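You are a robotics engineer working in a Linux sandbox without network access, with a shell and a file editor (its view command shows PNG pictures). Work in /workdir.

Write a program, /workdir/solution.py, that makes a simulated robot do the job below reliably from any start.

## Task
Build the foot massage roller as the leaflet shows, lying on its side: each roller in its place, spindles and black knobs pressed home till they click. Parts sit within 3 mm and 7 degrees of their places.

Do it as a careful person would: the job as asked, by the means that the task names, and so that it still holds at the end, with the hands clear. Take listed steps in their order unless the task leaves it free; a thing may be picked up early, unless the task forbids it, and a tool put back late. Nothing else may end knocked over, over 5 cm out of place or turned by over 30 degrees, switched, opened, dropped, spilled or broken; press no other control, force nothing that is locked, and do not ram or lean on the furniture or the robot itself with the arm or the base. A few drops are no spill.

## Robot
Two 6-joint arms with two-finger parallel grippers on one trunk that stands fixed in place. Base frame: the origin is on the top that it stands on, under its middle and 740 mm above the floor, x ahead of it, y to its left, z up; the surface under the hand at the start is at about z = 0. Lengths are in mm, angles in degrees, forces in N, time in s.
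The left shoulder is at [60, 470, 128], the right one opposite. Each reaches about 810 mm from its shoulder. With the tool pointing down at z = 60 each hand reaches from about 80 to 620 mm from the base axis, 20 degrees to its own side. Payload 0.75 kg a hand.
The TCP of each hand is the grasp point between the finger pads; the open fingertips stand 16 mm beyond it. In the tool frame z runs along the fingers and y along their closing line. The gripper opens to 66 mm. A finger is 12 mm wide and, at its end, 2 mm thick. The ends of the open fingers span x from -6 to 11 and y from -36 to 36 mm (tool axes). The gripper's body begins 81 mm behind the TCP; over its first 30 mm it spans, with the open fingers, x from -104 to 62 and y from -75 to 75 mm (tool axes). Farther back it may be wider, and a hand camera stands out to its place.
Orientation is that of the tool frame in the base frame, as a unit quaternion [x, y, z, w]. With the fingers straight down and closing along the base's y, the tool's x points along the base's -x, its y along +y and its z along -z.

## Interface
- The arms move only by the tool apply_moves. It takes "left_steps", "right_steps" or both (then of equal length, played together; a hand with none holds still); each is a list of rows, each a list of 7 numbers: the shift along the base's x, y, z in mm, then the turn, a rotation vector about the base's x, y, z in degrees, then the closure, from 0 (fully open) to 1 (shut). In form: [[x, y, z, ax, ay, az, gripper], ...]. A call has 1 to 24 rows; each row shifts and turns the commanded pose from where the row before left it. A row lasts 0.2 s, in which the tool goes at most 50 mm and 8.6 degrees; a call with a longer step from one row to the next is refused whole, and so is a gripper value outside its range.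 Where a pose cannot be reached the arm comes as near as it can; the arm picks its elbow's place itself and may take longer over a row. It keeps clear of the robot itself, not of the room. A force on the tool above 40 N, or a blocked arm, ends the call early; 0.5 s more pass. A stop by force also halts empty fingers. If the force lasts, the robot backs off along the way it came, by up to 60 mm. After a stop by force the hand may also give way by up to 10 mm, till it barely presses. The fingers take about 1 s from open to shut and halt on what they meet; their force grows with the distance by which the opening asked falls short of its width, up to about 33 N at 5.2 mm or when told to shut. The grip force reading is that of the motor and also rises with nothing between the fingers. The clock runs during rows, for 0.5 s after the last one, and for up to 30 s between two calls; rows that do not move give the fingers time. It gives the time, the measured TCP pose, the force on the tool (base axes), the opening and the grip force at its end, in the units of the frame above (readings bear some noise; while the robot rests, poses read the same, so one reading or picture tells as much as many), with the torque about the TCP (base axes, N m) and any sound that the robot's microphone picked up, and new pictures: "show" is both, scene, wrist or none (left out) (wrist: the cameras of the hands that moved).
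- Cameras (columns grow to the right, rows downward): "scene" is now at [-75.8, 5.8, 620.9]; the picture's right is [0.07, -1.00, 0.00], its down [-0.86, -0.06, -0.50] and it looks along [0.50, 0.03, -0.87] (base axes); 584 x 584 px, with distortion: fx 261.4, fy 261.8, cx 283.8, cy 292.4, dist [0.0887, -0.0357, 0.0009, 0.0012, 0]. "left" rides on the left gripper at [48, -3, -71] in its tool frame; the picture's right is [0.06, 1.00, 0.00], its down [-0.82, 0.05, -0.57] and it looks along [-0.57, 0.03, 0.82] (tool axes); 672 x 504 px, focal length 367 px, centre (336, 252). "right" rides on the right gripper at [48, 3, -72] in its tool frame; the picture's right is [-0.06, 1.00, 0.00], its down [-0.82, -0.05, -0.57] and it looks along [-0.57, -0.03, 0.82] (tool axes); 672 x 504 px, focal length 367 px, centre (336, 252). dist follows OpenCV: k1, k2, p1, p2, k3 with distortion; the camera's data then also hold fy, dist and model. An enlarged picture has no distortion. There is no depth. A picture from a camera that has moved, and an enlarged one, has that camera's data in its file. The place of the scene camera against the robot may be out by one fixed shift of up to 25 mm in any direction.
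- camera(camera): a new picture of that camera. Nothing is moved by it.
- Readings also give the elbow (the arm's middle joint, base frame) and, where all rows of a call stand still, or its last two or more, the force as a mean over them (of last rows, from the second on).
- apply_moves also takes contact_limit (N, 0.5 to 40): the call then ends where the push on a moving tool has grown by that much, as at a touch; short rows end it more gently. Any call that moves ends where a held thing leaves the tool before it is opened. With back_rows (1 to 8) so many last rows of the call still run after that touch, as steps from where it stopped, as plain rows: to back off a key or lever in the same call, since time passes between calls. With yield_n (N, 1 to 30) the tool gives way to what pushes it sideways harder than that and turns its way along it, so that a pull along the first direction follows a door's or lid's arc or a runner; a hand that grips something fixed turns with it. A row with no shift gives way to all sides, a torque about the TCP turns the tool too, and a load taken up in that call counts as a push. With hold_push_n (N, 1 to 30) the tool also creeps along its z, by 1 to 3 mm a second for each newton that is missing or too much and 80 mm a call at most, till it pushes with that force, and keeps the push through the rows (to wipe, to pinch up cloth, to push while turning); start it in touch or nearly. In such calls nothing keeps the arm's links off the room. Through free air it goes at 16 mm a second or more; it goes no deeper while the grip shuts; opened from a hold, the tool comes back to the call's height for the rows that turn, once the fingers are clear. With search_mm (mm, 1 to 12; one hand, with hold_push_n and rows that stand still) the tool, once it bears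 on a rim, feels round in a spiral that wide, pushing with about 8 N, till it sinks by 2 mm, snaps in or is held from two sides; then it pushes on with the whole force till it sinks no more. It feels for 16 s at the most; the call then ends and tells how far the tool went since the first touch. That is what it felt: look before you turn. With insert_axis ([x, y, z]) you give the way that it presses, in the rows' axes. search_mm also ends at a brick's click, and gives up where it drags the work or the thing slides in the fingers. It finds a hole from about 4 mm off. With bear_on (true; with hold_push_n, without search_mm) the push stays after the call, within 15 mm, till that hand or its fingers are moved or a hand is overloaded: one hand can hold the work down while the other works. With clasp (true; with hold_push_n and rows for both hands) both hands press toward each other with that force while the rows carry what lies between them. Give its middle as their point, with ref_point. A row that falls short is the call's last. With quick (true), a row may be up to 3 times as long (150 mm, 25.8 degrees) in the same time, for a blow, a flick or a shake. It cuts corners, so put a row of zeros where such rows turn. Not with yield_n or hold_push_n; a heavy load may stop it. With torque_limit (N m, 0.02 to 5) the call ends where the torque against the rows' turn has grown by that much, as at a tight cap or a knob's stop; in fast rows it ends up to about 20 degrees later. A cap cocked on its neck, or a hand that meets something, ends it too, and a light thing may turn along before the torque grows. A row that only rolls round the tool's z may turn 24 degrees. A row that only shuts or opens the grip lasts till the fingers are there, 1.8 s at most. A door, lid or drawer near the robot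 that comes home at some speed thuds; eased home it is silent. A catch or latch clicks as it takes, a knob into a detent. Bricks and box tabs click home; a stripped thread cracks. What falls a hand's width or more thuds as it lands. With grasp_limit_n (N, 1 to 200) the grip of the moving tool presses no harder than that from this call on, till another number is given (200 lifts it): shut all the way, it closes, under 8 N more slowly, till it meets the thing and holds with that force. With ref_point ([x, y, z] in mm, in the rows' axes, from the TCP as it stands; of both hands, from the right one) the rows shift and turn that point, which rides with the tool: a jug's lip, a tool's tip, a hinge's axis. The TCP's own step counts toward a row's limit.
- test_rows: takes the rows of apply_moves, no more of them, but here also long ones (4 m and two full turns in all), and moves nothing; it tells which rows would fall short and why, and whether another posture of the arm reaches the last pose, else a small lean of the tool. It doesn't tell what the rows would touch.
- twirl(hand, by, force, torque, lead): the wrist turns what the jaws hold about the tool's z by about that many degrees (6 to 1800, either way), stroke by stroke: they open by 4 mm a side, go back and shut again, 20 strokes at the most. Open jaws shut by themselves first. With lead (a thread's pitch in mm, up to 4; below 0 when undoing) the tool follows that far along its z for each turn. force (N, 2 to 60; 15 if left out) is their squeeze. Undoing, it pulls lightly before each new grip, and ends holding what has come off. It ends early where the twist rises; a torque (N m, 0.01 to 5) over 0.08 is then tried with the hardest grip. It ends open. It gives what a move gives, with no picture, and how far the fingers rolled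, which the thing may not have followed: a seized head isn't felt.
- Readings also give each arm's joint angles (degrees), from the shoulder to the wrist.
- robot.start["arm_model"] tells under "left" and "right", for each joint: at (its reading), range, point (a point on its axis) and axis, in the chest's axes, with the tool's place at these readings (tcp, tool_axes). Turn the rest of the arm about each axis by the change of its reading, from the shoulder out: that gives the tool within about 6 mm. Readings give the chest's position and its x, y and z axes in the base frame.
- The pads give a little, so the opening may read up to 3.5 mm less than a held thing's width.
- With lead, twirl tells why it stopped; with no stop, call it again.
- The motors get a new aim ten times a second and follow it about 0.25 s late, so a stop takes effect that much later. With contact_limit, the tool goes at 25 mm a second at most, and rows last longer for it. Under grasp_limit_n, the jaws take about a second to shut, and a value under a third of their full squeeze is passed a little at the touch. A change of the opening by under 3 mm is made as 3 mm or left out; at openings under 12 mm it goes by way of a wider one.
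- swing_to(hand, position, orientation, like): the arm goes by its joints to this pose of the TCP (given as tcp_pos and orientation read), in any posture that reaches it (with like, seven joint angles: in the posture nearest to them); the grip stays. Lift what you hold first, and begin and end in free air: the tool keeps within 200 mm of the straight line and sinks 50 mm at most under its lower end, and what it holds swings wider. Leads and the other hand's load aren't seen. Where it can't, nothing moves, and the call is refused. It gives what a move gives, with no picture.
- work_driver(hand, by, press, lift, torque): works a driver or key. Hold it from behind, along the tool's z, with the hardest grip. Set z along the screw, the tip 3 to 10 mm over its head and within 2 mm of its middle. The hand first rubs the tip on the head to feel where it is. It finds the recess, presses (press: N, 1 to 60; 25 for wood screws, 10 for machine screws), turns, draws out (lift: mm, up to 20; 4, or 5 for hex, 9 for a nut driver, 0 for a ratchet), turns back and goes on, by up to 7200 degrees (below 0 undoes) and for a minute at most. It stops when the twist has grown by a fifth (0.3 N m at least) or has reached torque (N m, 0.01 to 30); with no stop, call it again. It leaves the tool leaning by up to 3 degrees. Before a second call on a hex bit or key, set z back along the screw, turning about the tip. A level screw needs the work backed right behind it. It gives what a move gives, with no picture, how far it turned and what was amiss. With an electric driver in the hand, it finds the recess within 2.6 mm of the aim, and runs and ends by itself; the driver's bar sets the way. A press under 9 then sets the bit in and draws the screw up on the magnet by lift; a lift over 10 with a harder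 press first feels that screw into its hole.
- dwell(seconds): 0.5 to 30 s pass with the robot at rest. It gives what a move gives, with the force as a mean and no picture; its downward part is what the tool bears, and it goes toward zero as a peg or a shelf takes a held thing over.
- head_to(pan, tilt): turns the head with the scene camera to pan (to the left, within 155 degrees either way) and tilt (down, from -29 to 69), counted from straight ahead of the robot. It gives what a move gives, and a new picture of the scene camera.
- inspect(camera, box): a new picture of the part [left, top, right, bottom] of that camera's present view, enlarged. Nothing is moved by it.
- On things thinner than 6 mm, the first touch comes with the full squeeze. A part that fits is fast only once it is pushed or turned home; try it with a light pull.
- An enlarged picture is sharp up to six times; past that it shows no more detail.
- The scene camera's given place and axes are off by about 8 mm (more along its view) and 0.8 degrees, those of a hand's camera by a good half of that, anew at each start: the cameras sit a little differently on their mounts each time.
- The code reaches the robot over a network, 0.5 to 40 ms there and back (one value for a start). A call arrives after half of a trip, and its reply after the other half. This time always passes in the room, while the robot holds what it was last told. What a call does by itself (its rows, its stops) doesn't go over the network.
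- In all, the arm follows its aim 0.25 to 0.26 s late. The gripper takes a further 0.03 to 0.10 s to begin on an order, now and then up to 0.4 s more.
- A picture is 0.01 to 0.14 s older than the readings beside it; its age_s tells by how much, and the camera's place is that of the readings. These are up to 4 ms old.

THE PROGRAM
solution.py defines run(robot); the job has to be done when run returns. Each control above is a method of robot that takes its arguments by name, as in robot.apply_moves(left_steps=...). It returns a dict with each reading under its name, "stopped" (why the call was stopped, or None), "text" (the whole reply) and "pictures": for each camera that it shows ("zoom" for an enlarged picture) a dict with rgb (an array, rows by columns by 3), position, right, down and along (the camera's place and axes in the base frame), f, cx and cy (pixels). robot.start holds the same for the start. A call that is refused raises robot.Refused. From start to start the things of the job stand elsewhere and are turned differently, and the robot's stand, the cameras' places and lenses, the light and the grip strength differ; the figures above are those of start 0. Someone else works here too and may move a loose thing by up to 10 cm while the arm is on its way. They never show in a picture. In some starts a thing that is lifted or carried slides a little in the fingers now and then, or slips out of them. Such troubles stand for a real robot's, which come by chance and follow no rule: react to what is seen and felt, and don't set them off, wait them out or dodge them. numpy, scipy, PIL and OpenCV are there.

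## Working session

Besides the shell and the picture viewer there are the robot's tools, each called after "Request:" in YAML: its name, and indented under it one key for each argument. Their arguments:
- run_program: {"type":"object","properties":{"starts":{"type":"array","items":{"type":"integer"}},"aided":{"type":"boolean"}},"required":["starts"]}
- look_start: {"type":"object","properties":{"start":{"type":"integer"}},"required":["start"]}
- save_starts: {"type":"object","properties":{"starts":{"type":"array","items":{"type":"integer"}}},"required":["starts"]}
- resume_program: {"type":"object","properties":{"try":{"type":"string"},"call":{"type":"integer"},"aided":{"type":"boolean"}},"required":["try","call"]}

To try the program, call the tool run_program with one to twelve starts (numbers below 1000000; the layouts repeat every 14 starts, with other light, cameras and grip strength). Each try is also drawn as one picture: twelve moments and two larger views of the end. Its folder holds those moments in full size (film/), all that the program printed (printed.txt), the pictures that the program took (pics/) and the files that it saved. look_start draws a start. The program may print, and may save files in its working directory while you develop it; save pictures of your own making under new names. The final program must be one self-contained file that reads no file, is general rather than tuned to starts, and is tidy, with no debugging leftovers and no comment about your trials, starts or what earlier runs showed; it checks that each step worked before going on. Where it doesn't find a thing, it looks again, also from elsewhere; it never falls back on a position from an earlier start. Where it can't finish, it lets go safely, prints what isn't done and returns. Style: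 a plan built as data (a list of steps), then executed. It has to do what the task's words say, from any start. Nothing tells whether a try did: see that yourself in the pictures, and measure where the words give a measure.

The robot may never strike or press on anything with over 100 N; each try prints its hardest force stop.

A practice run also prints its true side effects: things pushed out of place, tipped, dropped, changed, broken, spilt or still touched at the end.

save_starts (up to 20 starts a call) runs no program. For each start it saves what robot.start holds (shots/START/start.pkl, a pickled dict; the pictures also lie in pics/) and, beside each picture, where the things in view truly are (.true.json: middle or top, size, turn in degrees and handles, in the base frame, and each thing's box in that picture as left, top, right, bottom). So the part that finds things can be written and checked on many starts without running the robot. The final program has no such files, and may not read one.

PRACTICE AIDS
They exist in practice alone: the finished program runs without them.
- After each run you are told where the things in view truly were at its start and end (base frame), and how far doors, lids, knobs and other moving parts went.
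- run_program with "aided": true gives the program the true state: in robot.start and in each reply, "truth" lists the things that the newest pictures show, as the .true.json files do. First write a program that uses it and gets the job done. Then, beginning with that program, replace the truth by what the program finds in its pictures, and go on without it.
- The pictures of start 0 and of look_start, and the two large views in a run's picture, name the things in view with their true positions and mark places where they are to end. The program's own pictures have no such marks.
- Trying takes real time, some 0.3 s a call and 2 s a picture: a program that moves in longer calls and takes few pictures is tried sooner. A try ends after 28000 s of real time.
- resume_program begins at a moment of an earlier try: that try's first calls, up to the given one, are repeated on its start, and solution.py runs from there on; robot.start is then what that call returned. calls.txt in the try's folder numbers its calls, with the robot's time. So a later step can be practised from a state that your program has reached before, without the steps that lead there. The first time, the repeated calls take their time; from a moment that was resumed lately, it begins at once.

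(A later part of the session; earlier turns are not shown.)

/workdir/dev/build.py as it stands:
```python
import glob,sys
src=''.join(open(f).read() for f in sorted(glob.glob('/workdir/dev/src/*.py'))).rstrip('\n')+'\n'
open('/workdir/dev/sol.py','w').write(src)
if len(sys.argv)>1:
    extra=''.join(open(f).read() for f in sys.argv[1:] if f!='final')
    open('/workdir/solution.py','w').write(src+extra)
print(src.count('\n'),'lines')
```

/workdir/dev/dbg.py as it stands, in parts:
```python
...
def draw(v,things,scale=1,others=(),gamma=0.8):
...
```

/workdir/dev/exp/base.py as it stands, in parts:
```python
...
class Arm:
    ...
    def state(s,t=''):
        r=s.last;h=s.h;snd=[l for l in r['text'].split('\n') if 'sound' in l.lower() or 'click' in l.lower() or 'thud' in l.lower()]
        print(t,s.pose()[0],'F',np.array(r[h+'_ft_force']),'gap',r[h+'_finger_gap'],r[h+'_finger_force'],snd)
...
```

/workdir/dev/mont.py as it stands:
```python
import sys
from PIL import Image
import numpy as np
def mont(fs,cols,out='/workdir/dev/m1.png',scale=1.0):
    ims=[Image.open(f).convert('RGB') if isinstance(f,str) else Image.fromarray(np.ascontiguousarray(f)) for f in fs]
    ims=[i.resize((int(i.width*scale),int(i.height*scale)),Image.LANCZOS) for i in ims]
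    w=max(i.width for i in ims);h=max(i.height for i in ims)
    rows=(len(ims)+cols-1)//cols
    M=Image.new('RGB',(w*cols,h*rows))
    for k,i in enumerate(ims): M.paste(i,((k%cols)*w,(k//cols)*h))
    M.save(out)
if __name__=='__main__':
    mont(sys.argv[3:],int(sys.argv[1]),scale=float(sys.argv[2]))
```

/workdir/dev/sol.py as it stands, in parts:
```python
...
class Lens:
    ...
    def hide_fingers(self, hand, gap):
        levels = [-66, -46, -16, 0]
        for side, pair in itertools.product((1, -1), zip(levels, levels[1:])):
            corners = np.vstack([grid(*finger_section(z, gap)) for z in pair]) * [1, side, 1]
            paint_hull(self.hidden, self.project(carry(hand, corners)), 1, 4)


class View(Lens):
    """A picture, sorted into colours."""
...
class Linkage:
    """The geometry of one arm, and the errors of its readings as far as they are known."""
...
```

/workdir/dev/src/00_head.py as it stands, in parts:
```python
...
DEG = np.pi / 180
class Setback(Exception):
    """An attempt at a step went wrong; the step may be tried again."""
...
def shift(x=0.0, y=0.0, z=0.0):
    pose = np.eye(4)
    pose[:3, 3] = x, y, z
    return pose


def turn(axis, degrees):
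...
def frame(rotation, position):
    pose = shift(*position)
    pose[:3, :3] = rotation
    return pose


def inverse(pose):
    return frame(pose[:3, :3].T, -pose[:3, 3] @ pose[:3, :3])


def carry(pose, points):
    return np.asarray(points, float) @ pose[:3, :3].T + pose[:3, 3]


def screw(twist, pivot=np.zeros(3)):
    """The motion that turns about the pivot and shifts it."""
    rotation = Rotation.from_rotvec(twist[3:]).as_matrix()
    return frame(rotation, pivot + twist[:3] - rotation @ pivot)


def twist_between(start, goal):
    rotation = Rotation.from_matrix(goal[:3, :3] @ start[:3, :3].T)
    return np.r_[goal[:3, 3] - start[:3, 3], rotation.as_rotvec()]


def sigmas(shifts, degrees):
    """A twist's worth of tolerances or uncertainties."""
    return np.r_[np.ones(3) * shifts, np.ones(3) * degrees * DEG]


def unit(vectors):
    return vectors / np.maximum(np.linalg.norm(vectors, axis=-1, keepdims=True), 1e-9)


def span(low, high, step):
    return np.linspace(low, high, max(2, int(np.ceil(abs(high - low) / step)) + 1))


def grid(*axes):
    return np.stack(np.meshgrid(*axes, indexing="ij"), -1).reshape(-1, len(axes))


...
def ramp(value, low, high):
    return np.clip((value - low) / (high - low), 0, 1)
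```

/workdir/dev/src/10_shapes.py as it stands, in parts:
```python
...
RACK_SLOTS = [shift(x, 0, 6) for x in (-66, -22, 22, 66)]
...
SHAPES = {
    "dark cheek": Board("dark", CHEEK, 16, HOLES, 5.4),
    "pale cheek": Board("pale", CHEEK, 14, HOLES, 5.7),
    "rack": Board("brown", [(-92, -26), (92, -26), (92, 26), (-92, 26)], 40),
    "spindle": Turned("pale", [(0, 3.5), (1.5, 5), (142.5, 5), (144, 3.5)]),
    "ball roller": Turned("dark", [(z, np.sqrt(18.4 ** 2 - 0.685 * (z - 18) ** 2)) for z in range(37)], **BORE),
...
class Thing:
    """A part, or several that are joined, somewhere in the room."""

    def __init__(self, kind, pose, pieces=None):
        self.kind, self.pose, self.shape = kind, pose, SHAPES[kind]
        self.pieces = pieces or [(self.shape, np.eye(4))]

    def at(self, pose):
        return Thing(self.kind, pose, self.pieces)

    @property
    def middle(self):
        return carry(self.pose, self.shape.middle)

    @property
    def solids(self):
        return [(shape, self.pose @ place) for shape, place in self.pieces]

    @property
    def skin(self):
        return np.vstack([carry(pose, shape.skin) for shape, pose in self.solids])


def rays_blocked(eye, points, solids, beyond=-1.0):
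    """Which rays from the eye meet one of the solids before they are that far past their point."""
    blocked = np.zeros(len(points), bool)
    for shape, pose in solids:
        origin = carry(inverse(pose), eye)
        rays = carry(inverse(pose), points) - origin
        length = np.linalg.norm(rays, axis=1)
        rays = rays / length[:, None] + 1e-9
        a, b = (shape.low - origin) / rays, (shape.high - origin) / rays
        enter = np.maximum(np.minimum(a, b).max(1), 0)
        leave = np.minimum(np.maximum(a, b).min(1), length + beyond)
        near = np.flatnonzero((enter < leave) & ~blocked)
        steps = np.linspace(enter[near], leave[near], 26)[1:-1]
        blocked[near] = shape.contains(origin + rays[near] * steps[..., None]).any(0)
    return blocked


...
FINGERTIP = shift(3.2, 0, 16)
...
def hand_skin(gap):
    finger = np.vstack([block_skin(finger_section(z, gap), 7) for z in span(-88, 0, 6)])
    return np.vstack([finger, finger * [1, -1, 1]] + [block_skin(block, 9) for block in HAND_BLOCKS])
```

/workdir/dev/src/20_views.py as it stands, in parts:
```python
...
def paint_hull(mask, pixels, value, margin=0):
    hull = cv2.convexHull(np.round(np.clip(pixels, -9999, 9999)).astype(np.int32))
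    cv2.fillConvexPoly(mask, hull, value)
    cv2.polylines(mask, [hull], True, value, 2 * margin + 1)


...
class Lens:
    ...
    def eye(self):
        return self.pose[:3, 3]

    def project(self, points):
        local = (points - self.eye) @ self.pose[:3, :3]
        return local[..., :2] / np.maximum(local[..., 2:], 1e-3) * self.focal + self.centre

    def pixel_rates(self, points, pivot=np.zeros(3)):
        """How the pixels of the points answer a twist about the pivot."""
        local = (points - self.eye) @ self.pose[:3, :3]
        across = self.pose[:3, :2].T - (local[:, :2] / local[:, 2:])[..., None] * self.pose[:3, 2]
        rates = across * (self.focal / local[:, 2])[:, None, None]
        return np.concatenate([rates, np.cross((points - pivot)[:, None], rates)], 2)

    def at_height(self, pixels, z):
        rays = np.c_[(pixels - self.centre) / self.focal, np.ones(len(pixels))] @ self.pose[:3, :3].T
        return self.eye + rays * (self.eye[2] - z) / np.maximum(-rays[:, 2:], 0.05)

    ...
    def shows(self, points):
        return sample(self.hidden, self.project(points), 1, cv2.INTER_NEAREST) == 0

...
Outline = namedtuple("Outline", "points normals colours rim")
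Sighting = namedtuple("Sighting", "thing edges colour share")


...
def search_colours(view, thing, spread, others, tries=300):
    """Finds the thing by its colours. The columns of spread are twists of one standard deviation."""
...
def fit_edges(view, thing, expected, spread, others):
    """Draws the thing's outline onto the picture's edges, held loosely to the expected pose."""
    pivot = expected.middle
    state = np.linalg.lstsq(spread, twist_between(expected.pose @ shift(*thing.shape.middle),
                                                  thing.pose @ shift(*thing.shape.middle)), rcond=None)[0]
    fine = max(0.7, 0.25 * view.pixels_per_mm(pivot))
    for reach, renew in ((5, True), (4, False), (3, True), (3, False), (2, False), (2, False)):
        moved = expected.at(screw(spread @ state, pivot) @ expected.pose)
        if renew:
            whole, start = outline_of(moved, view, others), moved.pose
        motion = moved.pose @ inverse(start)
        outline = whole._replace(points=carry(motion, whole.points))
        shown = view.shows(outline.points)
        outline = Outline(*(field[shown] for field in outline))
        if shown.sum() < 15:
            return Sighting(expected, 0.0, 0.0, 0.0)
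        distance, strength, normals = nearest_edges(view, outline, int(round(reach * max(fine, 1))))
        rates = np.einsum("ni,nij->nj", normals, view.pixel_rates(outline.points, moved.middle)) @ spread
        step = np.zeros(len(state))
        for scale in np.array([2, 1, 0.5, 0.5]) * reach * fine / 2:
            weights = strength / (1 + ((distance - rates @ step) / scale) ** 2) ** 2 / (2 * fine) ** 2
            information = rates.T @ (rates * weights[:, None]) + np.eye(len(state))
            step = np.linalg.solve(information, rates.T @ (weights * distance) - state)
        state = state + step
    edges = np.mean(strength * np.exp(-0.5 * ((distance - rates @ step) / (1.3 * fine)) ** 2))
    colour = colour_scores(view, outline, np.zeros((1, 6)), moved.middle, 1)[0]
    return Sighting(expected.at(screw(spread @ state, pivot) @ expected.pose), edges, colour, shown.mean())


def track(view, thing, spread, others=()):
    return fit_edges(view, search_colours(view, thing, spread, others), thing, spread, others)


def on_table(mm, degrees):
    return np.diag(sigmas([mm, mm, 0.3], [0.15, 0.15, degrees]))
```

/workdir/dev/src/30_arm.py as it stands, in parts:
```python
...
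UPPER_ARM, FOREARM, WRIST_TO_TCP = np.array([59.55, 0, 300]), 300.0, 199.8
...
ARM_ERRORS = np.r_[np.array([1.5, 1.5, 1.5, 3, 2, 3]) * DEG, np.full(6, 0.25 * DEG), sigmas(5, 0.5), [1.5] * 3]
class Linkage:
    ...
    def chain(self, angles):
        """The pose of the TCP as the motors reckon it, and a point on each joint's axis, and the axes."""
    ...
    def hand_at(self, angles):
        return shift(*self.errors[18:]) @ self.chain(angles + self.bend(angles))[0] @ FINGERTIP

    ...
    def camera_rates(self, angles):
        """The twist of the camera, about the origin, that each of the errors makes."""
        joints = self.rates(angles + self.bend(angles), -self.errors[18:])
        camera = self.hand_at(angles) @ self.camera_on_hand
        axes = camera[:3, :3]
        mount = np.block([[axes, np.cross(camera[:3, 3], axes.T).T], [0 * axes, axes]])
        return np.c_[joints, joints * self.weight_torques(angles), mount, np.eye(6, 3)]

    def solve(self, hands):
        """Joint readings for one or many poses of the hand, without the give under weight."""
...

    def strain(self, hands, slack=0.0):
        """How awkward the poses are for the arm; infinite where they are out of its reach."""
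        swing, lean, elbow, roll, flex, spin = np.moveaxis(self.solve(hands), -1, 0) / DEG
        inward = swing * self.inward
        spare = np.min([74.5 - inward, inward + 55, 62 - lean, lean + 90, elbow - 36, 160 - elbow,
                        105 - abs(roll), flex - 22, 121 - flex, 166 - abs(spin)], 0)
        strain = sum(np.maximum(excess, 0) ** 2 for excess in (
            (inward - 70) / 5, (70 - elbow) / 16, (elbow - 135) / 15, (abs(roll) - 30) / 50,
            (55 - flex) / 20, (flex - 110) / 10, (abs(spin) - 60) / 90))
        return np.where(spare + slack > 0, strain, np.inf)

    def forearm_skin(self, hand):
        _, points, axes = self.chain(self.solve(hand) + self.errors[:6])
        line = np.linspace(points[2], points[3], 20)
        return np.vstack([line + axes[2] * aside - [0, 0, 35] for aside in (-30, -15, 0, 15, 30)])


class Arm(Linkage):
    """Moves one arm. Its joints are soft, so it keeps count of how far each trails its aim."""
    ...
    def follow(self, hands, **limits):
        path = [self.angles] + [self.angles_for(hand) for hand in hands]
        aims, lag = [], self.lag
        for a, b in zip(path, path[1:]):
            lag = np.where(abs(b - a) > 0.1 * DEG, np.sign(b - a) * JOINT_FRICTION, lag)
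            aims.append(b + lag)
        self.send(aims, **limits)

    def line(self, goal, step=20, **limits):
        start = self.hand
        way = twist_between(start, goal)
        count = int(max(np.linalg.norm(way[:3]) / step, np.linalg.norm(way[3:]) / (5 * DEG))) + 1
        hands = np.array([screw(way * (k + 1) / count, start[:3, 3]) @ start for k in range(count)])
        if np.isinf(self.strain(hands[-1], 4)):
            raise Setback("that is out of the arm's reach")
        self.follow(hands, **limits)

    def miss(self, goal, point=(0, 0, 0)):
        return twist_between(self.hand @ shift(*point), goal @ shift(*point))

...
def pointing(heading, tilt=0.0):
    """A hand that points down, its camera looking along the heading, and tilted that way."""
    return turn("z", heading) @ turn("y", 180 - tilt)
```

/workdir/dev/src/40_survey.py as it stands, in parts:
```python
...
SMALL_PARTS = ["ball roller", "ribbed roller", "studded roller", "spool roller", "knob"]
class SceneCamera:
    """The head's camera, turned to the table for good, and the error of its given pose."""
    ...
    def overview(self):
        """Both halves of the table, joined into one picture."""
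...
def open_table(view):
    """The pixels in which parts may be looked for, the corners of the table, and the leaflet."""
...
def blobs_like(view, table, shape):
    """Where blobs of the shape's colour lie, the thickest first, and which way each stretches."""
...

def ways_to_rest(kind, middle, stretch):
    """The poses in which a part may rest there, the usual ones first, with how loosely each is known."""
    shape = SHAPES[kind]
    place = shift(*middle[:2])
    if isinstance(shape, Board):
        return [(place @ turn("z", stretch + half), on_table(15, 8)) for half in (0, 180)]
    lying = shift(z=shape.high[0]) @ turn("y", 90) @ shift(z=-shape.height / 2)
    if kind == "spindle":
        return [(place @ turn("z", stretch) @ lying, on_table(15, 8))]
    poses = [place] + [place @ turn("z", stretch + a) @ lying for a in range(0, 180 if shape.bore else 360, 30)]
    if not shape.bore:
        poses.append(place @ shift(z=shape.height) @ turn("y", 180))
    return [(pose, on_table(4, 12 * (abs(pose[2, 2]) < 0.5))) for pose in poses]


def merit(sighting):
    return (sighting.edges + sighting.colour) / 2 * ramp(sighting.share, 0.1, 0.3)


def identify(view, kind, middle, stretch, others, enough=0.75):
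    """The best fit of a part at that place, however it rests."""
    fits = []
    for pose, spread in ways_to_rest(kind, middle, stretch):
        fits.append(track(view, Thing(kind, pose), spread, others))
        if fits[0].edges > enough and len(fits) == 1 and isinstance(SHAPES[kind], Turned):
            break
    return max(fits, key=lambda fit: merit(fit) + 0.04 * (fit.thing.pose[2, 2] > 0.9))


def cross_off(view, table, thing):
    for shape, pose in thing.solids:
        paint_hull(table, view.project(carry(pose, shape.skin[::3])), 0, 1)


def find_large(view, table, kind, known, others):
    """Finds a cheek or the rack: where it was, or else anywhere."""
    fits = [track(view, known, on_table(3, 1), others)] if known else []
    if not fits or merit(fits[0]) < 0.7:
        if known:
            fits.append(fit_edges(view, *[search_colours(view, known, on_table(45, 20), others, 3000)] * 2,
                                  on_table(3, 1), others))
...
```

```bash
cd /workdir/dev && python3 - <<'E'
s=open('src/40_survey.py').read()
a=s.index('def ways_to_rest')
s=s[:a]+'''def ways_to_rest(kind, middle, stretch):
    """The poses in which a part may rest there, the usual one first."""
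    shape = SHAPES[kind]
    place = shift(*middle[:2]) @ turn("z", stretch)
    if isinstance(shape, Board):
        return [place, place @ turn("z", 180)]
    lying = shift(z=shape.high[0]) @ turn("y", 90) @ shift(z=-shape.height / 2)
    if kind == "spindle":
        return [place @ lying]
    poses = [place] + [place @ turn("z", angle) @ lying for angle in range(0, 180 if shape.bore else 360, 30)]
    return poses if shape.bore else poses + [place @ shift(z=shape.height) @ turn("y", 180)]


def grounded(view, fit, resting):
    """The fit, moved along the line of sight till it is as high and as level as the resting thing."""
    point = [0, 0, resting.shape.height] if resting.upright else resting.shape.middle
    levelled = turn("z", twist_between(resting.pose, fit.thing.pose)[5] / DEG) @ resting.pose
    target = view.at_height(view.project(carry(fit.thing.pose, [point])), carry(levelled, point)[2])[0]
    return fit._replace(thing=resting.at(shift(*(target - carry(levelled, point))) @ levelled))


def identify(view, kind, middle, stretch, others, enough=0.7):
    """The best fit of a part at that place, however it rests."""
    fits, long = [], np.ptp(SHAPES[kind].skin) > 100
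    for pose in ways_to_rest(kind, middle, stretch):
        thing = Thing(kind, pose)
        spread = np.diag(sigmas(15, [0.5, 0.5, 8]) if long else sigmas(4, [0.5, 0.5, 12]))
        fits.append(grounded(view, track(view, thing, spread, others), thing))
        if not long and fits[0].edges > enough:
            break
    return max(fits, key=lambda fit: fit.merit + 0.04 * fit.thing.upright)


def cross_off(view, table, thing):
    for shape, pose in thing.solids:
        paint_hull(table, view.project(carry(pose, shape.skin[::3])), 0, 2)


def find_large(view, table, kind, known, others):
    """Finds a cheek or the rack: where it was, or else anywhere."""
    fits = [track(view, known, on_table(3, 1), others)] if known else []
    if not fits or fits[0].merit < 0.6:
        if known:
            fits.append(track(view, search_colours(view, known, on_table(45, 20), others, 3000), on_table(3, 1), others))
        if not known or len(known.pieces) == 1:
            blobs = itertools.islice(blobs_like(view, table, SHAPES[kind]), 4)
            fits += [identify(view, kind, middle, stretch, others) for middle, stretch in blobs]
    best = max(fits, key=lambda fit: fit.merit, default=None)
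    return best.thing if best and best.merit > 0.45 else None


def spindles_in(view, rack):
    """A fit for each of the rack's slots. Their colour tells little, as the rack is behind them."""
    slots = [Thing("spindle", rack.pose @ slot) for slot in RACK_SLOTS]
    fits = [fit_edges(view, slot, slot, np.diag(sigmas(1.2, 0.7)), [rack]) for slot in slots]
    return [grounded(view, fit, slot)._replace(colour=fit.edges + 0.3) for fit, slot in zip(fits, slots)]


def find_things(view, table, known, wanted):
    """Everything on the table. wanted tells how many loose things of each kind there have to be."""
    found = []
    for kind in ("dark cheek", "pale cheek", "rack"):
        thing = find_large(view, table, kind, one_of(known, kind), found) if wanted[kind] else None
        if thing:
            cross_off(view, table, thing)
            found.append(thing)
    rack = one_of(found, "rack")
    racked = spindles_in(view, rack) if rack and wanted["spindle"] else []
    for fit in racked:
        if fit.merit > 0.55:
            cross_off(view, table, fit.thing)
    for kind in SMALL_PARTS + ["spindle"]:
        missing = wanted[kind]
        blobs = itertools.islice(blobs_like(view, table, SHAPES[kind]), missing + 3 if missing else 0)
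        fits = [identify(view, kind, middle, stretch, found, 0.55) for middle, stretch in blobs]
        if kind == "spindle":
            fits = racked + [fit for fit in fits if fit.merit > 0.6]
        for fit in sorted(fits, key=lambda fit: -fit.merit):
            apart = all(np.linalg.norm(fit.thing.middle - other.middle) > 16 for other in found)
            if missing and apart and fit.merit > 0.45:
                cross_off(view, table, fit.thing)
                found.append(fit.thing)
                missing -= 1
    return found

'''
open('src/40_survey.py','w').write(s)
s=open('src/20_views.py').read()
s=s.replace('''Sighting = namedtuple("Sighting", "thing edges colour share")
''','''

class Fit(namedtuple("Fit", "thing edges colour share")):
    """A thing as a picture shows it: how well its edges and colours fit, and what share of it is in sight."""

    @property
    def merit(self):
        return (self.edges + self.colour) / 2 * ramp(self.share, 0.08, 0.2)
''').replace('Sighting(','Fit(')
open('src/20_views.py','w').write(s)
s=open('src/10_shapes.py').read()
s=s.replace('''    @property
    def solids(self):''','''    @property
    def upright(self):
        return self.pose[2, 2] > 0.9

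    @property
    def solids(self):''').replace('''def rays_blocked''','''def one_of(things, kind):
    return next((thing for thing in things if thing.kind == kind), None)


def rays_blocked''')
open('src/10_shapes.py','w').write(s)
s=open('src/30_arm.py').read()
a=s.index('    def strain(');b=s.index('    def forearm_skin')
s=s[:a]+'''    def leeway(self, hands):
        """How many degrees the joints have to spare in these poses."""
        swing, lean, elbow, roll, flex, spin = np.moveaxis(self.solve(hands), -1, 0) / DEG
        return np.min([74.5 - swing * self.inward, swing * self.inward + 55, 62 - lean, lean + 90, (elbow - 36) / 4,
                       160 - elbow, 105 - abs(roll), flex - 22, 121 - flex, 166 - abs(spin)], 0)

    def strain(self, hands, slack=0.0):
        """How awkward the poses are for the arm; infinite where they are out of its reach."""
        swing, _, elbow, roll, flex, spin = np.moveaxis(self.solve(hands), -1, 0) / DEG
        strain = sum(np.maximum(excess, 0) ** 2 for excess in (
            (swing * self.inward - 70) / 5, (70 - elbow) / 16, (elbow - 135) / 15, (abs(roll) - 30) / 50,
            (55 - flex) / 20, (flex - 110) / 10, (abs(spin) - 60) / 90))
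        return np.where(self.leeway(hands) + slack > 0, strain, np.inf)

'''+s[b:]
s=s.replace('if np.isinf(self.strain(hands[-1], 4)):','if self.leeway(goal) < min(-2.5, self.leeway(start)):')
open('src/30_arm.py','w').write(s)
E
cat > src/50_routes.py <<'E'

# ---------------------------------------------------------------- keeping clear of things

MAST = np.vstack([grid(span(-50, 50, 1.5), span(-50, 50, 1.5), [60]), grid(span(-150, 30, 1.5), span(-30, 30, 1.5), [700])])
MAST = MAST[(MAST[:, 2] > 60) | (np.hypot(MAST[:, 0], MAST[:, 1]) < 51)]
WIDE, HEADROOM = 18, 18  # margins, sideways and upward, for a hand on its way


class Terrain:
    """The height of whatever stands on the table, on a grid."""
    CELL, CORNER, SIZE = 2.0, np.array([-450, -800]), (650, 800)

    def __init__(self, skins, floor=0.0):
        points = np.vstack([MAST, *skins])
        self.maps = {0: np.full(self.SIZE, floor, np.float32)}
        np.maximum.at(self.maps[0], self.cells(points), points[:, 2].astype(np.float32))

    def cells(self, points):
        cells = np.round((points[..., :2] - self.CORNER) / self.CELL).astype(int)
        return cells[..., 0].clip(0, self.SIZE[0] - 1), cells[..., 1].clip(0, self.SIZE[1] - 1)

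    def overlap(self, points, margin):
        """How far the points have to rise to be above all that is within the margin of them."""
        if margin not in self.maps:
            size = 2 * int(margin / self.CELL) + 1
            self.maps[margin] = cv2.dilate(self.maps[0], cv2.getStructuringElement(cv2.MORPH_ELLIPSE, (size, size)))
        return float((self.maps[margin][self.cells(points)] - points[:, 2]).max())


def moving_skin(arm):
    """Points on the hand and what it holds, in the hand's frame."""
    return np.vstack([hand_skin(arm.gap)] + ([arm.load.skin[::5]] if arm.load else []))


def rise_needed(arm, terrain, hand, skin, headroom=HEADROOM):
    return max(0.0, terrain.overlap(np.vstack([carry(hand, skin), arm.forearm_skin(hand)]), WIDE) + headroom)


def route(arm, terrain, goal, headroom):
    """Poses from above the hand to above the goal, over and round what is in the way."""
    start, skin = arm.hand, moving_skin(arm)
    first, last = arm.solve(start), arm.solve(goal)
    wrist = [0, 0, -WRIST_TO_TCP] - FINGERTIP[:3, 3]
    a, b = carry(start, wrist), carry(goal, wrist)
    length = np.linalg.norm(b - a)
    count = int(max(length / 22, abs(last - first)[3:].max() / (4 * DEG), abs(last - first)[[0, 5]].sum() / (6 * DEG))) + 2
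    shares = np.linspace(0, 1, count)
    turned = [arm.chain(first + (last - first) * share + arm.errors[:6])[0][:3, :3] for share in shares]
    aside = unit(np.cross([0, 0, 1], b - a))
    slack = max(1.0, 0.3 - min(arm.leeway(start), arm.leeway(goal)))
    routes = []
    for bulge in (0, 0.15, -0.15, 0.3, -0.3):
        way = a + np.outer(shares, b - a) + np.outer(np.sin(np.pi * shares).clip(0) ** 0.7, aside * bulge * length)
        hands = np.array([frame(rotation, place - rotation @ wrist) for rotation, place in zip(turned, way)])
        heights = np.array([hand[2, 3] + rise_needed(arm, terrain, hand, skin, headroom) for hand in hands])
        heights = np.minimum(np.maximum.accumulate(heights), np.maximum.accumulate(heights[::-1])[::-1])
        hands[:, 2, 3] = (heights - 15 * abs(np.arange(count)[:, None] - np.arange(count))).max(1)
        cost = arm.strain(hands, slack).max() + hands[:, 2, 3].max() / 40 + 5 * abs(bulge)
        routes.append((cost, hands))
    cost, hands = min(routes, key=lambda option: option[0])
    return hands if np.isfinite(cost) else None


def travel(arm, terrain, goal, headroom=HEADROOM):
    """Goes straight up as far as needed, across, and straight down to the goal."""
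    hands = route(arm, terrain, goal, headroom)
    if hands is None:
        raise Setback(f"the {arm.side} arm finds no way there")
    if hands[0, 2, 3] > arm.hand[2, 3] + 3:
        arm.line(hands[0], 12)
    arm.follow(hands[1:])
    if np.any(abs(arm.miss(hands[-1])) > sigmas(3, 2)):
        arm.line(hands[-1])
    if hands[-1, 2, 3] > goal[2, 3] + 3:
        arm.line(goal, 12)


def park(arm, terrain):
    goal = shift(300, -450 * arm.inward, 245) @ pointing(5 * arm.inward)
    if np.any(abs(arm.miss(goal)) > sigmas(25, 12)):
        travel(arm, terrain, goal)

E
cat > src/60_calibration.py <<'E'

# ---------------------------------------------------------------- bringing arms and cameras into one frame

Sight = namedtuple("Sight", "arm angles lens owners marks pixels")
SCENE_ERRORS = sigmas(15, 0.8)
PLACE_ERRORS = np.array([30, 30, 10 * DEG])


class Calibration:
    """Finds the errors of the arms and cameras from how they all see the bores and tops of the parts."""

    def __init__(self, arms, scene, things):
        self.arms, self.scene, self.surveyed = arms, scene, list(things)
        self.things, self.sights = list(things), []
        self.priors = np.r_[ARM_ERRORS, ARM_ERRORS, SCENE_ERRORS, np.tile(PLACE_ERRORS, len(things))]
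        self.state, self.covariance = np.zeros(len(self.priors)), np.diag(self.priors ** 2)
        count = len(ARM_ERRORS)
        self.slots = {arms[0]: slice(0, count), arms[1]: slice(count, 2 * count), None: slice(2 * count, 2 * count + 6)}
        self.places = 2 * count + 6 + np.arange(3 * len(things)).reshape(-1, 3)

    def marks_in_sight(self, lens, thing):
        points = carry(thing.pose, thing.shape.marks)
        steep = unit(lens.eye - points)[:, 2] > 0.55
        return lens.shows(points) & steep & thing.upright & (thing.kind != "knob")

    def add(self, view, things, arm=None):
        """Notes where a picture shows the things; tells whether that were enough."""
        owners, marks, pixels = [], [], []
        for index, thing in enumerate(things):
            if self.marks_in_sight(view, thing).any():
                others = things[:index] + things[index + 1:]
                fit = track(view, thing, np.diag(sigmas([2, 2, 2 if arm else 12], 1)), others)
                points = carry(fit.thing.pose, thing.shape.marks)
                shown = self.marks_in_sight(view, fit.thing) & (fit.merit > 0.55) & (fit.share > 0.4)
                shown &= ~rays_blocked(view.eye, points, [solid for other in others for solid in other.solids])
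                owners += [index] * shown.sum()
                marks += list(thing.shape.marks[shown])
                pixels += list(view.project(points[shown]))
        if len(set(owners)) < 2 or len(owners) < 4:
            return False
        self.sights.append(Sight(arm, arm and arm.angles, view, np.array(owners), np.array(marks), np.array(pixels)))
        self.adjust()
        return True

    def misses(self, sight):
        """How far each mark of a sight is from where it is expected, and how that answers the errors."""
        arm, lens = sight.arm, sight.lens
        lens.pose = arm.hand_at(sight.angles) @ arm.camera_on_hand if arm else self.scene.pose
        points = np.array([carry(self.things[i].pose, mark) for i, mark in zip(sight.owners, sight.marks)])
        rates = np.zeros((len(points), 2, len(self.state)))
        rates[..., self.slots[arm]] = -(lens.pixel_rates(points) @ arm.camera_rates(sight.angles) if arm
                                        else lens.pixel_rates(points, lens.eye))
        pivots = np.array([self.things[i].middle for i in sight.owners])
        for row, own, index in zip(rates, lens.pixel_rates(points, pivots), sight.owners):
            row[:, self.places[index]] = own[:, [0, 1, 5]]
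        return sight.pixels - lens.project(points), rates

    def adjust(self):
        for tolerance in (100, 20, 5, 2, 1, 1):
            misses, rates = map(np.concatenate, zip(*map(self.misses, self.sights)))
            weights = np.repeat(1 / (1 + (misses ** 2).sum(1) / tolerance ** 2), 2) / 0.5 ** 2
            rates = rates.reshape(len(weights), -1)
            self.covariance = np.linalg.inv(rates.T @ (rates * weights[:, None]) + np.diag(self.priors ** -2))
            self.state = self.state + self.covariance @ (rates.T @ (weights * misses.ravel()) - self.state / self.priors ** 2)
            for arm in self.arms:
                arm.errors = self.state[self.slots[arm]]
            self.scene.error = self.state[self.slots[None]]
            self.things = [thing.at(screw(np.r_[x, y, 0, 0, 0, angle], thing.middle) @ thing.pose)
                           for thing, (x, y, angle) in zip(self.surveyed, self.state[self.places])]

    def doubt(self, arm, angles, pivot):
        """The covariance of the twist, about the pivot, between the arm's camera and the dark cheek."""
        rates = np.zeros((6, len(self.state)))
        rates[:, self.slots[arm]] = about(arm.camera_rates(angles), np.zeros(3), pivot)
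        rates[:, self.places[0]] = -about(np.eye(6)[:, [0, 1, 5]], self.things[0].middle, pivot)
        return rates @ self.covariance @ rates.T + np.diag(sigmas(1, 0.15) ** 2)

    def look(self, arm):
        view = arm.look()
        near = [thing for thing in self.things if np.linalg.norm(thing.middle - view.eye) < 520]
        if not near:
            return False
        origin = shift(*np.mean([thing.middle for thing in near], 0))
        group = Thing("knob", origin, [(shape, inverse(origin) @ pose) for thing in near for shape, pose in thing.solids])
        spread = 1.3 * np.linalg.cholesky(self.doubt(arm, arm.angles, group.middle))
        group = track(view, search_colours(view, group, spread, (), 4000), spread / 4).thing
        return self.add(view, [thing.at(group.pose @ inverse(origin) @ thing.pose) for thing in self.things], arm)

    def viewpoints(self, arm, terrain, headroom, random):
        """Poses of the hand from which a picture would tell most, the best first."""
        lens, skin, options = arm.lens(), hand_skin(arm.gap), []
        for _ in range(400):
            target = self.things[0 if random.random() < 0.5 else random.integers(len(self.things))].middle
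            bearing = np.arctan2(*(target - arm.shoulder)[1::-1]) / DEG
            hand = pointing(bearing + random.uniform(-130, 130), random.uniform(-15, 45))
            hand = shift(*(target - hand[:3, :3] @ (np.array([-0.3, 0, 1]) * random.uniform(70, 260)))) @ hand
            if arm.leeway(hand) < 3 or rise_needed(arm, terrain, hand, skin, headroom):
                continue
            lens.pose = hand @ arm.camera_on_hand
            points = np.vstack([carry(thing.pose, thing.shape.marks)[self.marks_in_sight(lens, thing)] for thing in self.things])
            if len(points) >= 6:
                rates = lens.pixel_rates(points, target).reshape(-1, 6)
                gain = np.linalg.slogdet(np.eye(6) + rates.T @ rates @ self.doubt(arm, arm.solve(hand), target))[1]
                options.append((gain - 0.3 * arm.strain(hand), hand))
        return [hand for _, hand in sorted(options, key=lambda option: -option[0])]

    def run(self, leaflet, pictures=10):
        random = np.random.default_rng(0)
        for arm in self.arms:
            taken = 0
            for _ in range(2 * pictures):
                floor, headroom = (140, 45) if taken < 2 else (40, 30)
                terrain = Terrain([leaflet] + [thing.skin for thing in self.things], floor)
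                hands = (hand for hand in self.viewpoints(arm, terrain, headroom, random)
                         if route(arm, terrain, hand, headroom) is not None)
                hand = next(hands, None)
                if hand is not None:
                    travel(arm, terrain, hand, headroom)
                    taken += self.look(arm)
                if taken == pictures:
                    break
            park(arm, terrain)
            if taken < pictures / 2:
                raise Setback(f"the {arm.side} hand's camera does not make out the parts")

E
python3 - <<'E'
s=open('src/00_head.py').read()
s=s.replace('''def sigmas''','''def about(twists, old, new):
    """Twists (columns) about one pivot, told about another."""
    return np.vstack([twists[:3] + np.cross(twists[3:].T, new - old).T, twists[3:]])


def sigmas''')
open('src/00_head.py','w').write(s)
E
cat > exp/f2.py <<'E'


def run(robot):
    import pickle,time
    np.set_printoptions(precision=2,suppress=True,linewidth=200)
    arms=[Arm(robot,s) for s in ('left','right')]
    for a in arms: park(a,Terrain([],150))
    c=SceneCamera(robot)
    W={"dark cheek":1,"pale cheek":1,"rack":1,"spindle":4,"ball roller":3,"ribbed roller":3,"studded roller":3,"spool roller":2,"knob":4}
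    v=c.overview();table,corners,leaf=open_table(v);T=find_things(v,table,[],W)
    print(len(T),[t.kind for t in T if not t.upright])
    C=Calibration(arms,c,T);C.add(v,T)
    look=C.look
    def spy(arm):
        r=look(arm);print(arm.side,r,len(C.sights[-1].owners),end=' | ');return r
    C.look=spy
    C.run(leaf)
    m=np.concatenate([C.misses(s)[0] for s in C.sights]);print('\nres',np.percentile(np.linalg.norm(m,axis=1),[50,90,99]),time.process_time())
    for a in arms: print(a.errors/np.r_[[DEG]*12,sigmas(1,1),1,1,1])
    v=c.overview();table,corners,leaf=open_table(v);T=find_things(v,table,C.things,W)
    print(len(T),[t.kind for t in T if not t.upright],[carry(t.pose,[0,-3.5*('cheek' in t.kind),0])[:2] for t in T[:2]])
    pickle.dump(dict(start=robot.start,errors=[a.errors for a in arms],scene=c.error,things=[(t.kind,t.pose) for t in T],leaf=leaf,corners=corners,
        sights=[(s.arm and s.arm.side,s.angles,s.owners,s.marks,s.pixels,s.lens.focal,s.lens.centre) for s in C.sights],cal=[(t.kind,t.pose) for t in C.things]),open('log.pkl','wb'))
E
python3 build.py exp/f2.py
```

```text
1133 lines
```

Request:
run_program:
  starts: [0,13]

```text
start 0: the program ran to its end; ended at 156 s after 75 calls; force stops 0; side effects: none; picture: runs/025_start0/film.png
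truly, at the start (base frame, mm): dark cheek middle [242.0, 9.0, 8.0], turned -96.0 degrees; pale cheek middle [130.0, 3.0, 7.0], turned -86.0 degrees; ball roller middle [153.0, 159.0, 18.0], turned -69.0 degrees; ribbed roller middle [81.0, 200.0, 18.0], turned -96.0 degrees; ball roller middle [183.0, 381.0, 18.0], turned -92.0 degrees; ribbed roller middle [235.0, -130.0, 18.0], turned -108.0 degrees; studded roller middle [55.0, 262.0, 18.0], turned -114.0 degrees; ribbed roller middle [248.0, 188.0, 18.0], turned -68.0 degrees; spool roller middle [99.0, -160.0, 27.0], turned -112.0 degrees; spool roller middle [127.0, -300.0, 27.0], turned -117.0 degrees; studded roller middle [-15.0, -129.0, 18.0], turned -88.0 degrees; ball roller middle [251.0, -198.0, 18.0], turned -98.0 degrees; studded roller middle [183.0, -234.0, 18.0], turned -85.0 degrees; wooden spindle middle [349.0, 325.0, 78.0], turned -94.0 degrees; end knob middle [352.0, -105.0, 10.0], turned -111.0 degrees; wooden spindle middle [346.0, 281.0, 78.0], turned -94.0 degrees
truly, at the end (base frame, mm): dark cheek middle [242.0, 9.0, 8.0], turned -96.0 degrees; pale cheek middle [130.0, 3.0, 7.0], turned -86.0 degrees; ball roller middle [153.0, 159.0, 18.0], turned -69.0 degrees; ribbed roller middle [81.0, 200.0, 18.0], turned -96.0 degrees; ball roller middle [183.0, 381.0, 18.0], turned -92.0 degrees; ribbed roller middle [235.0, -130.0, 18.0], turned -108.0 degrees; studded roller middle [55.0, 262.0, 18.0], turned -114.0 degrees; ribbed roller middle [248.0, 188.0, 18.0], turned -68.0 degrees; spool roller middle [99.0, -160.0, 27.0], turned -112.0 degrees; spool roller middle [127.0, -300.0, 27.0], turned -117.0 degrees; studded roller middle [-15.0, -129.0, 18.0], turned -88.0 degrees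; ball roller middle [251.0, -198.0, 18.0], turned -98.0 degrees; studded roller middle [183.0, -234.0, 18.0], turned -85.0 degrees; wooden spindle middle [349.0, 325.0, 78.0], turned -94.0 degrees; end knob middle [352.0, -105.0, 10.0], turned -111.0 degrees; wooden spindle middle [346.0, 281.0, 78.0], turned -94.0 degrees
22 []
left True 16 | left True 9 | left True 7 | left True 13 | left True 15 | left True 15 | left True 9 | left True 20 | left True 12 | left True 6 | right True 10 | right True 7 | right False 7 | right True 6 | right True 11 | right True 9 | right True 7 | right True 7 | right True 8 | right True 8 | right False 8 | right True 11 | 
res [0.3  0.75 2.17] 15.657350363
[ 1.35  0.17 -0.41 -3.74 -1.27 -1.02  0.   -0.05  0.02 -0.01 -0.3  -0.    3.28 -1.01  3.06 -0.12  0.1   0.01 -0.14  4.25  0.1 ]
[-1.13  0.36 -0.7   3.38 -0.92 -1.77  0.   -0.01  0.   -0.19  0.14  0.   -0.96  6.45 -1.61  0.2   0.06 -0.01  0.16 -3.13 -1.33]
22 [] [array([248.75,   8.56]), array([136.92,   3.03])]

start 13: the program ran to its end; ended at 129 s after 69 calls; force stops 0; side effects: none; picture: runs/025_start13/film.png
truly, at the start (base frame, mm): dark cheek middle [146.0, -2.0, 8.0], turned 88.0 degrees; pale cheek middle [253.0, -5.0, 7.0], turned 107.0 degrees; ball roller middle [127.0, -222.0, 18.0], turned 109.0 degrees; ribbed roller middle [236.0, -148.0, 18.0], turned 56.0 degrees; ball roller middle [252.0, -278.0, 18.0], turned 90.0 degrees; ribbed roller middle [193.0, 182.0, 18.0], turned 120.0 degrees; studded roller middle [306.0, -218.0, 18.0], turned 98.0 degrees; ribbed roller middle [77.0, -55.0, 18.0], turned 94.0 degrees; spool roller middle [358.0, 80.0, 27.0], turned 95.0 degrees; spool roller middle [245.0, 332.0, 27.0], turned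 123.0 degrees; studded roller middle [98.0, 272.0, 18.0], turned 80.0 degrees; ball roller middle [126.0, 153.0, 18.0], turned 125.0 degrees; studded roller middle [236.0, 254.0, 18.0], turned 121.0 degrees; wooden spindle middle [40.0, -256.0, 78.0], turned 90.0 degrees; end knob middle [75.0, 80.0, 10.0], turned 63.0 degrees; wooden spindle middle [40.0, -212.0, 78.0], turned 90.0 degrees
truly, at the end (base frame, mm): dark cheek middle [146.0, -2.0, 8.0], turned 88.0 degrees; pale cheek middle [253.0, -5.0, 7.0], turned 107.0 degrees; ball roller middle [127.0, -222.0, 18.0], turned 109.0 degrees; ribbed roller middle [236.0, -148.0, 18.0], turned 56.0 degrees; ball roller middle [252.0, -278.0, 18.0], turned 90.0 degrees; ribbed roller middle [193.0, 182.0, 18.0], turned 120.0 degrees; studded roller middle [306.0, -218.0, 18.0], turned 98.0 degrees; ribbed roller middle [77.0, -55.0, 18.0], turned 94.0 degrees; spool roller middle [358.0, 80.0, 27.0], turned 95.0 degrees; spool roller middle [245.0, 332.0, 27.0], turned 123.0 degrees; studded roller middle [98.0, 272.0, 18.0], turned 80.0 degrees; ball roller middle [126.0, 153.0, 18.0], turned 125.0 degrees; studded roller middle [236.0, 254.0, 18.0], turned 121.0 degrees; wooden spindle middle [40.0, -256.0, 78.0], turned 90.0 degrees; end knob middle [75.0, 80.0, 10.0], turned 63.0 degrees; wooden spindle middle [40.0, -212.0, 78.0], turned 90.0 degrees
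20 ['spindle']
left True 11 | left True 14 | left True 8 | left True 7 | left True 8 | left True 12 | left True 6 | left True 7 | left True 10 | left True 12 | right True 10 | right True 10 | right True 6 | right True 6 | right True 12 | right True 6 | right True 10 | right True 11 | right True 7 | right True 6 | 
res [0.24 0.76 4.23] 12.554837446
[ 0.32 -0.2  -0.16 -1.78  0.46  1.3   0.    0.01  0.01 -0.09  0.14  0.    3.1  -0.95  6.99  0.09 -0.08 -0.04  0.13  0.56 -0.23]
[-0.17 -0.23  0.64 -0.22  1.15 -4.42  0.    0.02 -0.16 -0.05  0.07  0.   -2.51 -5.04 -0.97  0.06  0.25  0.05 -0.01 -0.35 -1.3 ]
22 ['spindle'] [array([144.29,  -2.78]), array([250.93,  -6.54])]
```

```bash
cd /workdir/dev && cat >> dbg.py <<'E'
import json
def truth(layout):
    T={}
    for f in glob.glob(f'/workdir/shots/{layout%14}/pics/*.true.json'):
        for t in json.load(open(f))['things']:
            k={'wooden spindle':'spindle','end knob':'knob'}.get(t['name'],t['name']);c=t['centre']
            P=shift(c[0],c[1],t['foot_top_z'][0])@turn('z',t['yaw'])
            if 'cheek' in k: P=P@shift(0,3.5,0)
            if k in SHAPES: T[tuple(c)]=Thing(k,P)
    return list(T.values())
E
cat > t7.py <<'E'
from dbg import *
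for f in sorted(glob.glob('/workdir/runs/025_*/log.pkl')):
    d=pickle.load(open(f,'rb'));s=int(f.split('start')[1].split('/')[0]);T=truth(s)
    print(s,d['scene']/sigmas(1,1),d['start']['chest position'],d['start']['arm_model']['left']['point'][1],d['start']['arm_model']['right']['point'][1])
    for t in T:
        o=[]
        for L in(d['cal'],d['things']):
            p=min((Thing(k,P) for k,P in L if k==t.kind),key=lambda x:np.linalg.norm(x.middle-t.middle))
            o.append((carry(p.pose,[0,0,p.shape.height])-carry(t.pose,[0,0,p.shape.height]))[:2])
        print(f'{t.kind:15}',t.middle[:2].round(),*o)
E
python3 t7.py
```

```text
0 [  0.32 -13.04   3.25  -0.86   0.16  -0.19] [0.2, 0.2, 127.7] [60.0, 470.0, 0.0] [60.0, -470.0, 0.0]
dark cheek      [245.   9.] [ 6.82 -0.49] [ 6.75 -0.43]
pale cheek      [133.   3.] [6.97 0.02] [6.92 0.07]
ball roller     [153. 159.] [6.66 0.33] [6.57 0.18]
ribbed roller   [ 81. 200.] [ 6.66 -0.1 ] [ 6.74 -0.31]
ball roller     [183. 381.] [ 6.1  -0.12] [ 5.93 -0.46]
ribbed roller   [ 235. -130.] [ 7.06 -0.45] [ 7.47 -0.09]
studded roller  [ 55. 262.] [ 6.12 -1.04] [ 5.97 -1.12]
ribbed roller   [248. 188.] [6.55 0.78] [6.8  0.62]
spool roller    [  99. -160.] [ 6.8  -0.57] [ 6.91 -0.35]
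spool roller    [ 127. -300.] [ 8.15 -0.88] [ 7.88 -0.34]
studded roller  [ -15. -129.] [ 6.48 -0.45] [ 6.35 -0.42]
ball roller     [ 251. -198.] [ 7.12 -0.64] [ 7.48 -0.51]
studded roller  [ 183. -234.] [7.19 1.69] [ 6.28 -2.01]
spindle         [349. 325.] [5.84 1.24] [ 3.58 -1.46]
knob            [ 352. -105.] [ 7.31 24.76] [8.12 0.64]
spindle         [346. 281.] [5.83 0.64] [ 5.13 -0.31]
13 [-8.22 -7.18  2.57  0.16 -0.46  0.29] [0.0, 0.0, 128.1] [60.0, 470.0, 0.0] [60.0, -470.0, 0.0]
dark cheek      [143.  -2.] [-1.74 -0.83] [-1.7  -0.76]
pale cheek      [250.  -6.] [-2.   -1.45] [-2.07 -1.53]
ball roller     [ 127. -222.] [-3.28 -1.15] [-3.17 -0.37]
ribbed roller   [ 236. -148.] [-2.61 -1.71] [-2.61 -1.24]
ball roller     [ 252. -278.] [-3.17 -1.55] [-3.27 -0.94]
ribbed roller   [193. 182.] [-1.02 -1.05] [-0.75 -0.92]
studded roller  [ 306. -218.] [-3.09 -0.26] [-2.91 -1.03]
ribbed roller   [ 77. -55.] [-2.61 -0.84] [-2.05 -0.27]
spool roller    [358.  80.] [-1.47 -1.54] [-1.78 -1.47]
spool roller    [245. 332.] [-0.34 -1.51] [-0.28 -1.65]
studded roller  [ 98. 272.] [-1.06 -0.5 ] [-0.17 -1.41]
ball roller     [126. 153.] [-1.72 -0.62] [-1.42 -0.68]
studded roller  [236. 254.] [-1.   -3.06] [-1.12 -2.01]
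spindle         [  40. -256.] [ 33.41 111.13] [-6.31  2.82]
knob            [75. 80.] [1.8  3.13] [-1.02 -0.94]
spindle         [  40. -212.] [33.41 67.13] [ -6.31 -41.18]
```

```bash
cd /workdir/dev && cat > t8.py <<'E'
from dbg import *
CAL={'left':np.array([0.08,0.27,0.14,0.02,-0.47,0.04,0,-0.02,-0.12,-0.31,0.04,0,-4.5,0.73,7.7,-0.11,-0.02,-0.02,-3.13,0.1,0.25]),
 'right':np.array([0.2,0.35,-0.01,-0.5,-0.19,-1.04,0,0,-0.03,-0.08,-0.31,0,1.,1.14,-7.15,0.32,-0.06,-0.18,-0.09,0,-0.19])}
st=pickle.load(open('/workdir/shots/5/start.pkl','rb'));L={}
for h in CAL:
    L[h]=a=Linkage(h,st);c=CAL[h];a.errors=np.r_[c[:12]*DEG,a.mount[:3,:3].T@c[12:15],c[15:18]*DEG,c[18:]]
def view(P):
    a=L[P['cam']];H=a.hand_at(P['q'][a.side]);v=View(P['pic'],H@a.camera_on_hand);v.hide_fingers(H,P['gap'][a.side]);return v,H
def crop(v,T,sc,half):
    im=draw(v,T,sc,gamma=0.6);u=(v.project(T[0].middle)*sc).astype(int);h=half
    im=np.pad(im,((h,h),(h,h),(0,0)));return im[u[1]:u[1]+2*h,u[0]:u[0]+2*h]
if __name__=='__main__':
    log,P=pickle.load(open('/workdir/runs/023_start5/log.pkl','rb'));ims=[];ims2=[]
    for i,(k,xy) in enumerate((('ball roller',[194.09,213.65]),('ribbed roller',[126.08,187.49]),('studded roller',[205.43,-296.19]),('spool roller',[222.04,-355.02]),('spool roller',[222.04,-355.02]),('knob',[253,-191]))):
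        v,H=view(P[3*i]);t=Thing(k,shift(*xy));r=track(v,t,on_table(3,0));print(k,'hover',r.thing.pose[:3,3]-t.pose[:3,3],np.array(r[1:]));ims2.append(crop(v,[r.thing],3,160))
        t=r.thing;v,H=view(P[3*i+1]);held=inverse(H)@t.pose
        for j in(1,2):
            v,H=view(P[3*i+j]);t=Thing(k,H@held);r=track(v,t,np.diag(sigmas(2,4)));print('   held',twist_between(held,inverse(H)@r.thing.pose)/sigmas(1,1),carry(inverse(H),r.thing.middle),np.array(r[1:]))
        ims.append(crop(v,[r.thing],2,290))
    mont(ims,3);mont(ims2,6,'m2.png')
E
python3 t8.py
```

```text
ball roller hover [-0.48 -0.2   0.1 ] [0.83 0.75 1.  ]
   held [0.89 0.23 0.33 1.57 2.75 0.1 ] [ 0.26 -0.91 -5.06] [0.68 0.81 0.85]
   held [ 0.58  0.83 -0.39  0.16  0.22 -0.06] [ 0.74 -0.75 -5.82] [0.84 0.74 0.85]
ribbed roller hover [-0.8   0.37 -0.13] [0.82 0.94 0.96]
   held [-0.18 -0.17 -0.08 -0.43  0.15  0.05] [-1.67 -0.74 -5.49] [0.86 0.96 0.79]
   held [-0.16 -0.13 -0.16 -0.37  0.13  0.4 ] [-1.65 -0.72 -5.56] [0.87 0.91 0.79]
studded roller hover [-2.99 -1.67 -0.02] [0.5  0.68 1.  ]
   held [-2.36 -1.36 -0.88  2.78  1.61  0.14] [ 0.45 -0.69 -7.62] [0.63 0.71 0.7 ]
   held [-0.21  0.09 -2.52 -0.84  2.02  0.02] [ 2.47 -0.37 -9.29] [0.52 0.78 0.7 ]
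spool roller hover [ 2.29 -1.34 -0.02] [0.82 0.94 1.  ]
   held [ 0.03  2.56 -0.12  0.11 -0.13  0.12] [-1.39  0.13 10.28] [0.78 0.84 0.87]
   held [-0.16  2.52  0.45 -0.11  0.14 -0.15] [-1.71 -0.02 10.85] [0.64 0.78 0.86]
spool roller hover [ 2.45  1.36 -0.01] [0.83 0.85 1.  ]
   held [ 0.1  -0.27  0.11  0.9   1.47 -0.3 ] [-4.97  0.17 -5.93] [0.57 0.97 0.56]
   held [ 0.32 -0.18  0.49 -1.59  4.04  1.4 ] [-5.89 -1.11 -5.17] [0.5  0.91 0.66]
knob hover [1.49 1.21 0.  ] [0.76 0.87 1.  ]
   held [-2.04 -1.14 -0.78  0.51 -0.58  0.  ] [-3.38 -0.96 -6.66] [0.47 0.43 0.19]
   held [ 0.2   1.17  0.14 -0.57  0.01 -0.01] [-1.25  1.17 -5.73] [0.39 0.89 0.18]
```

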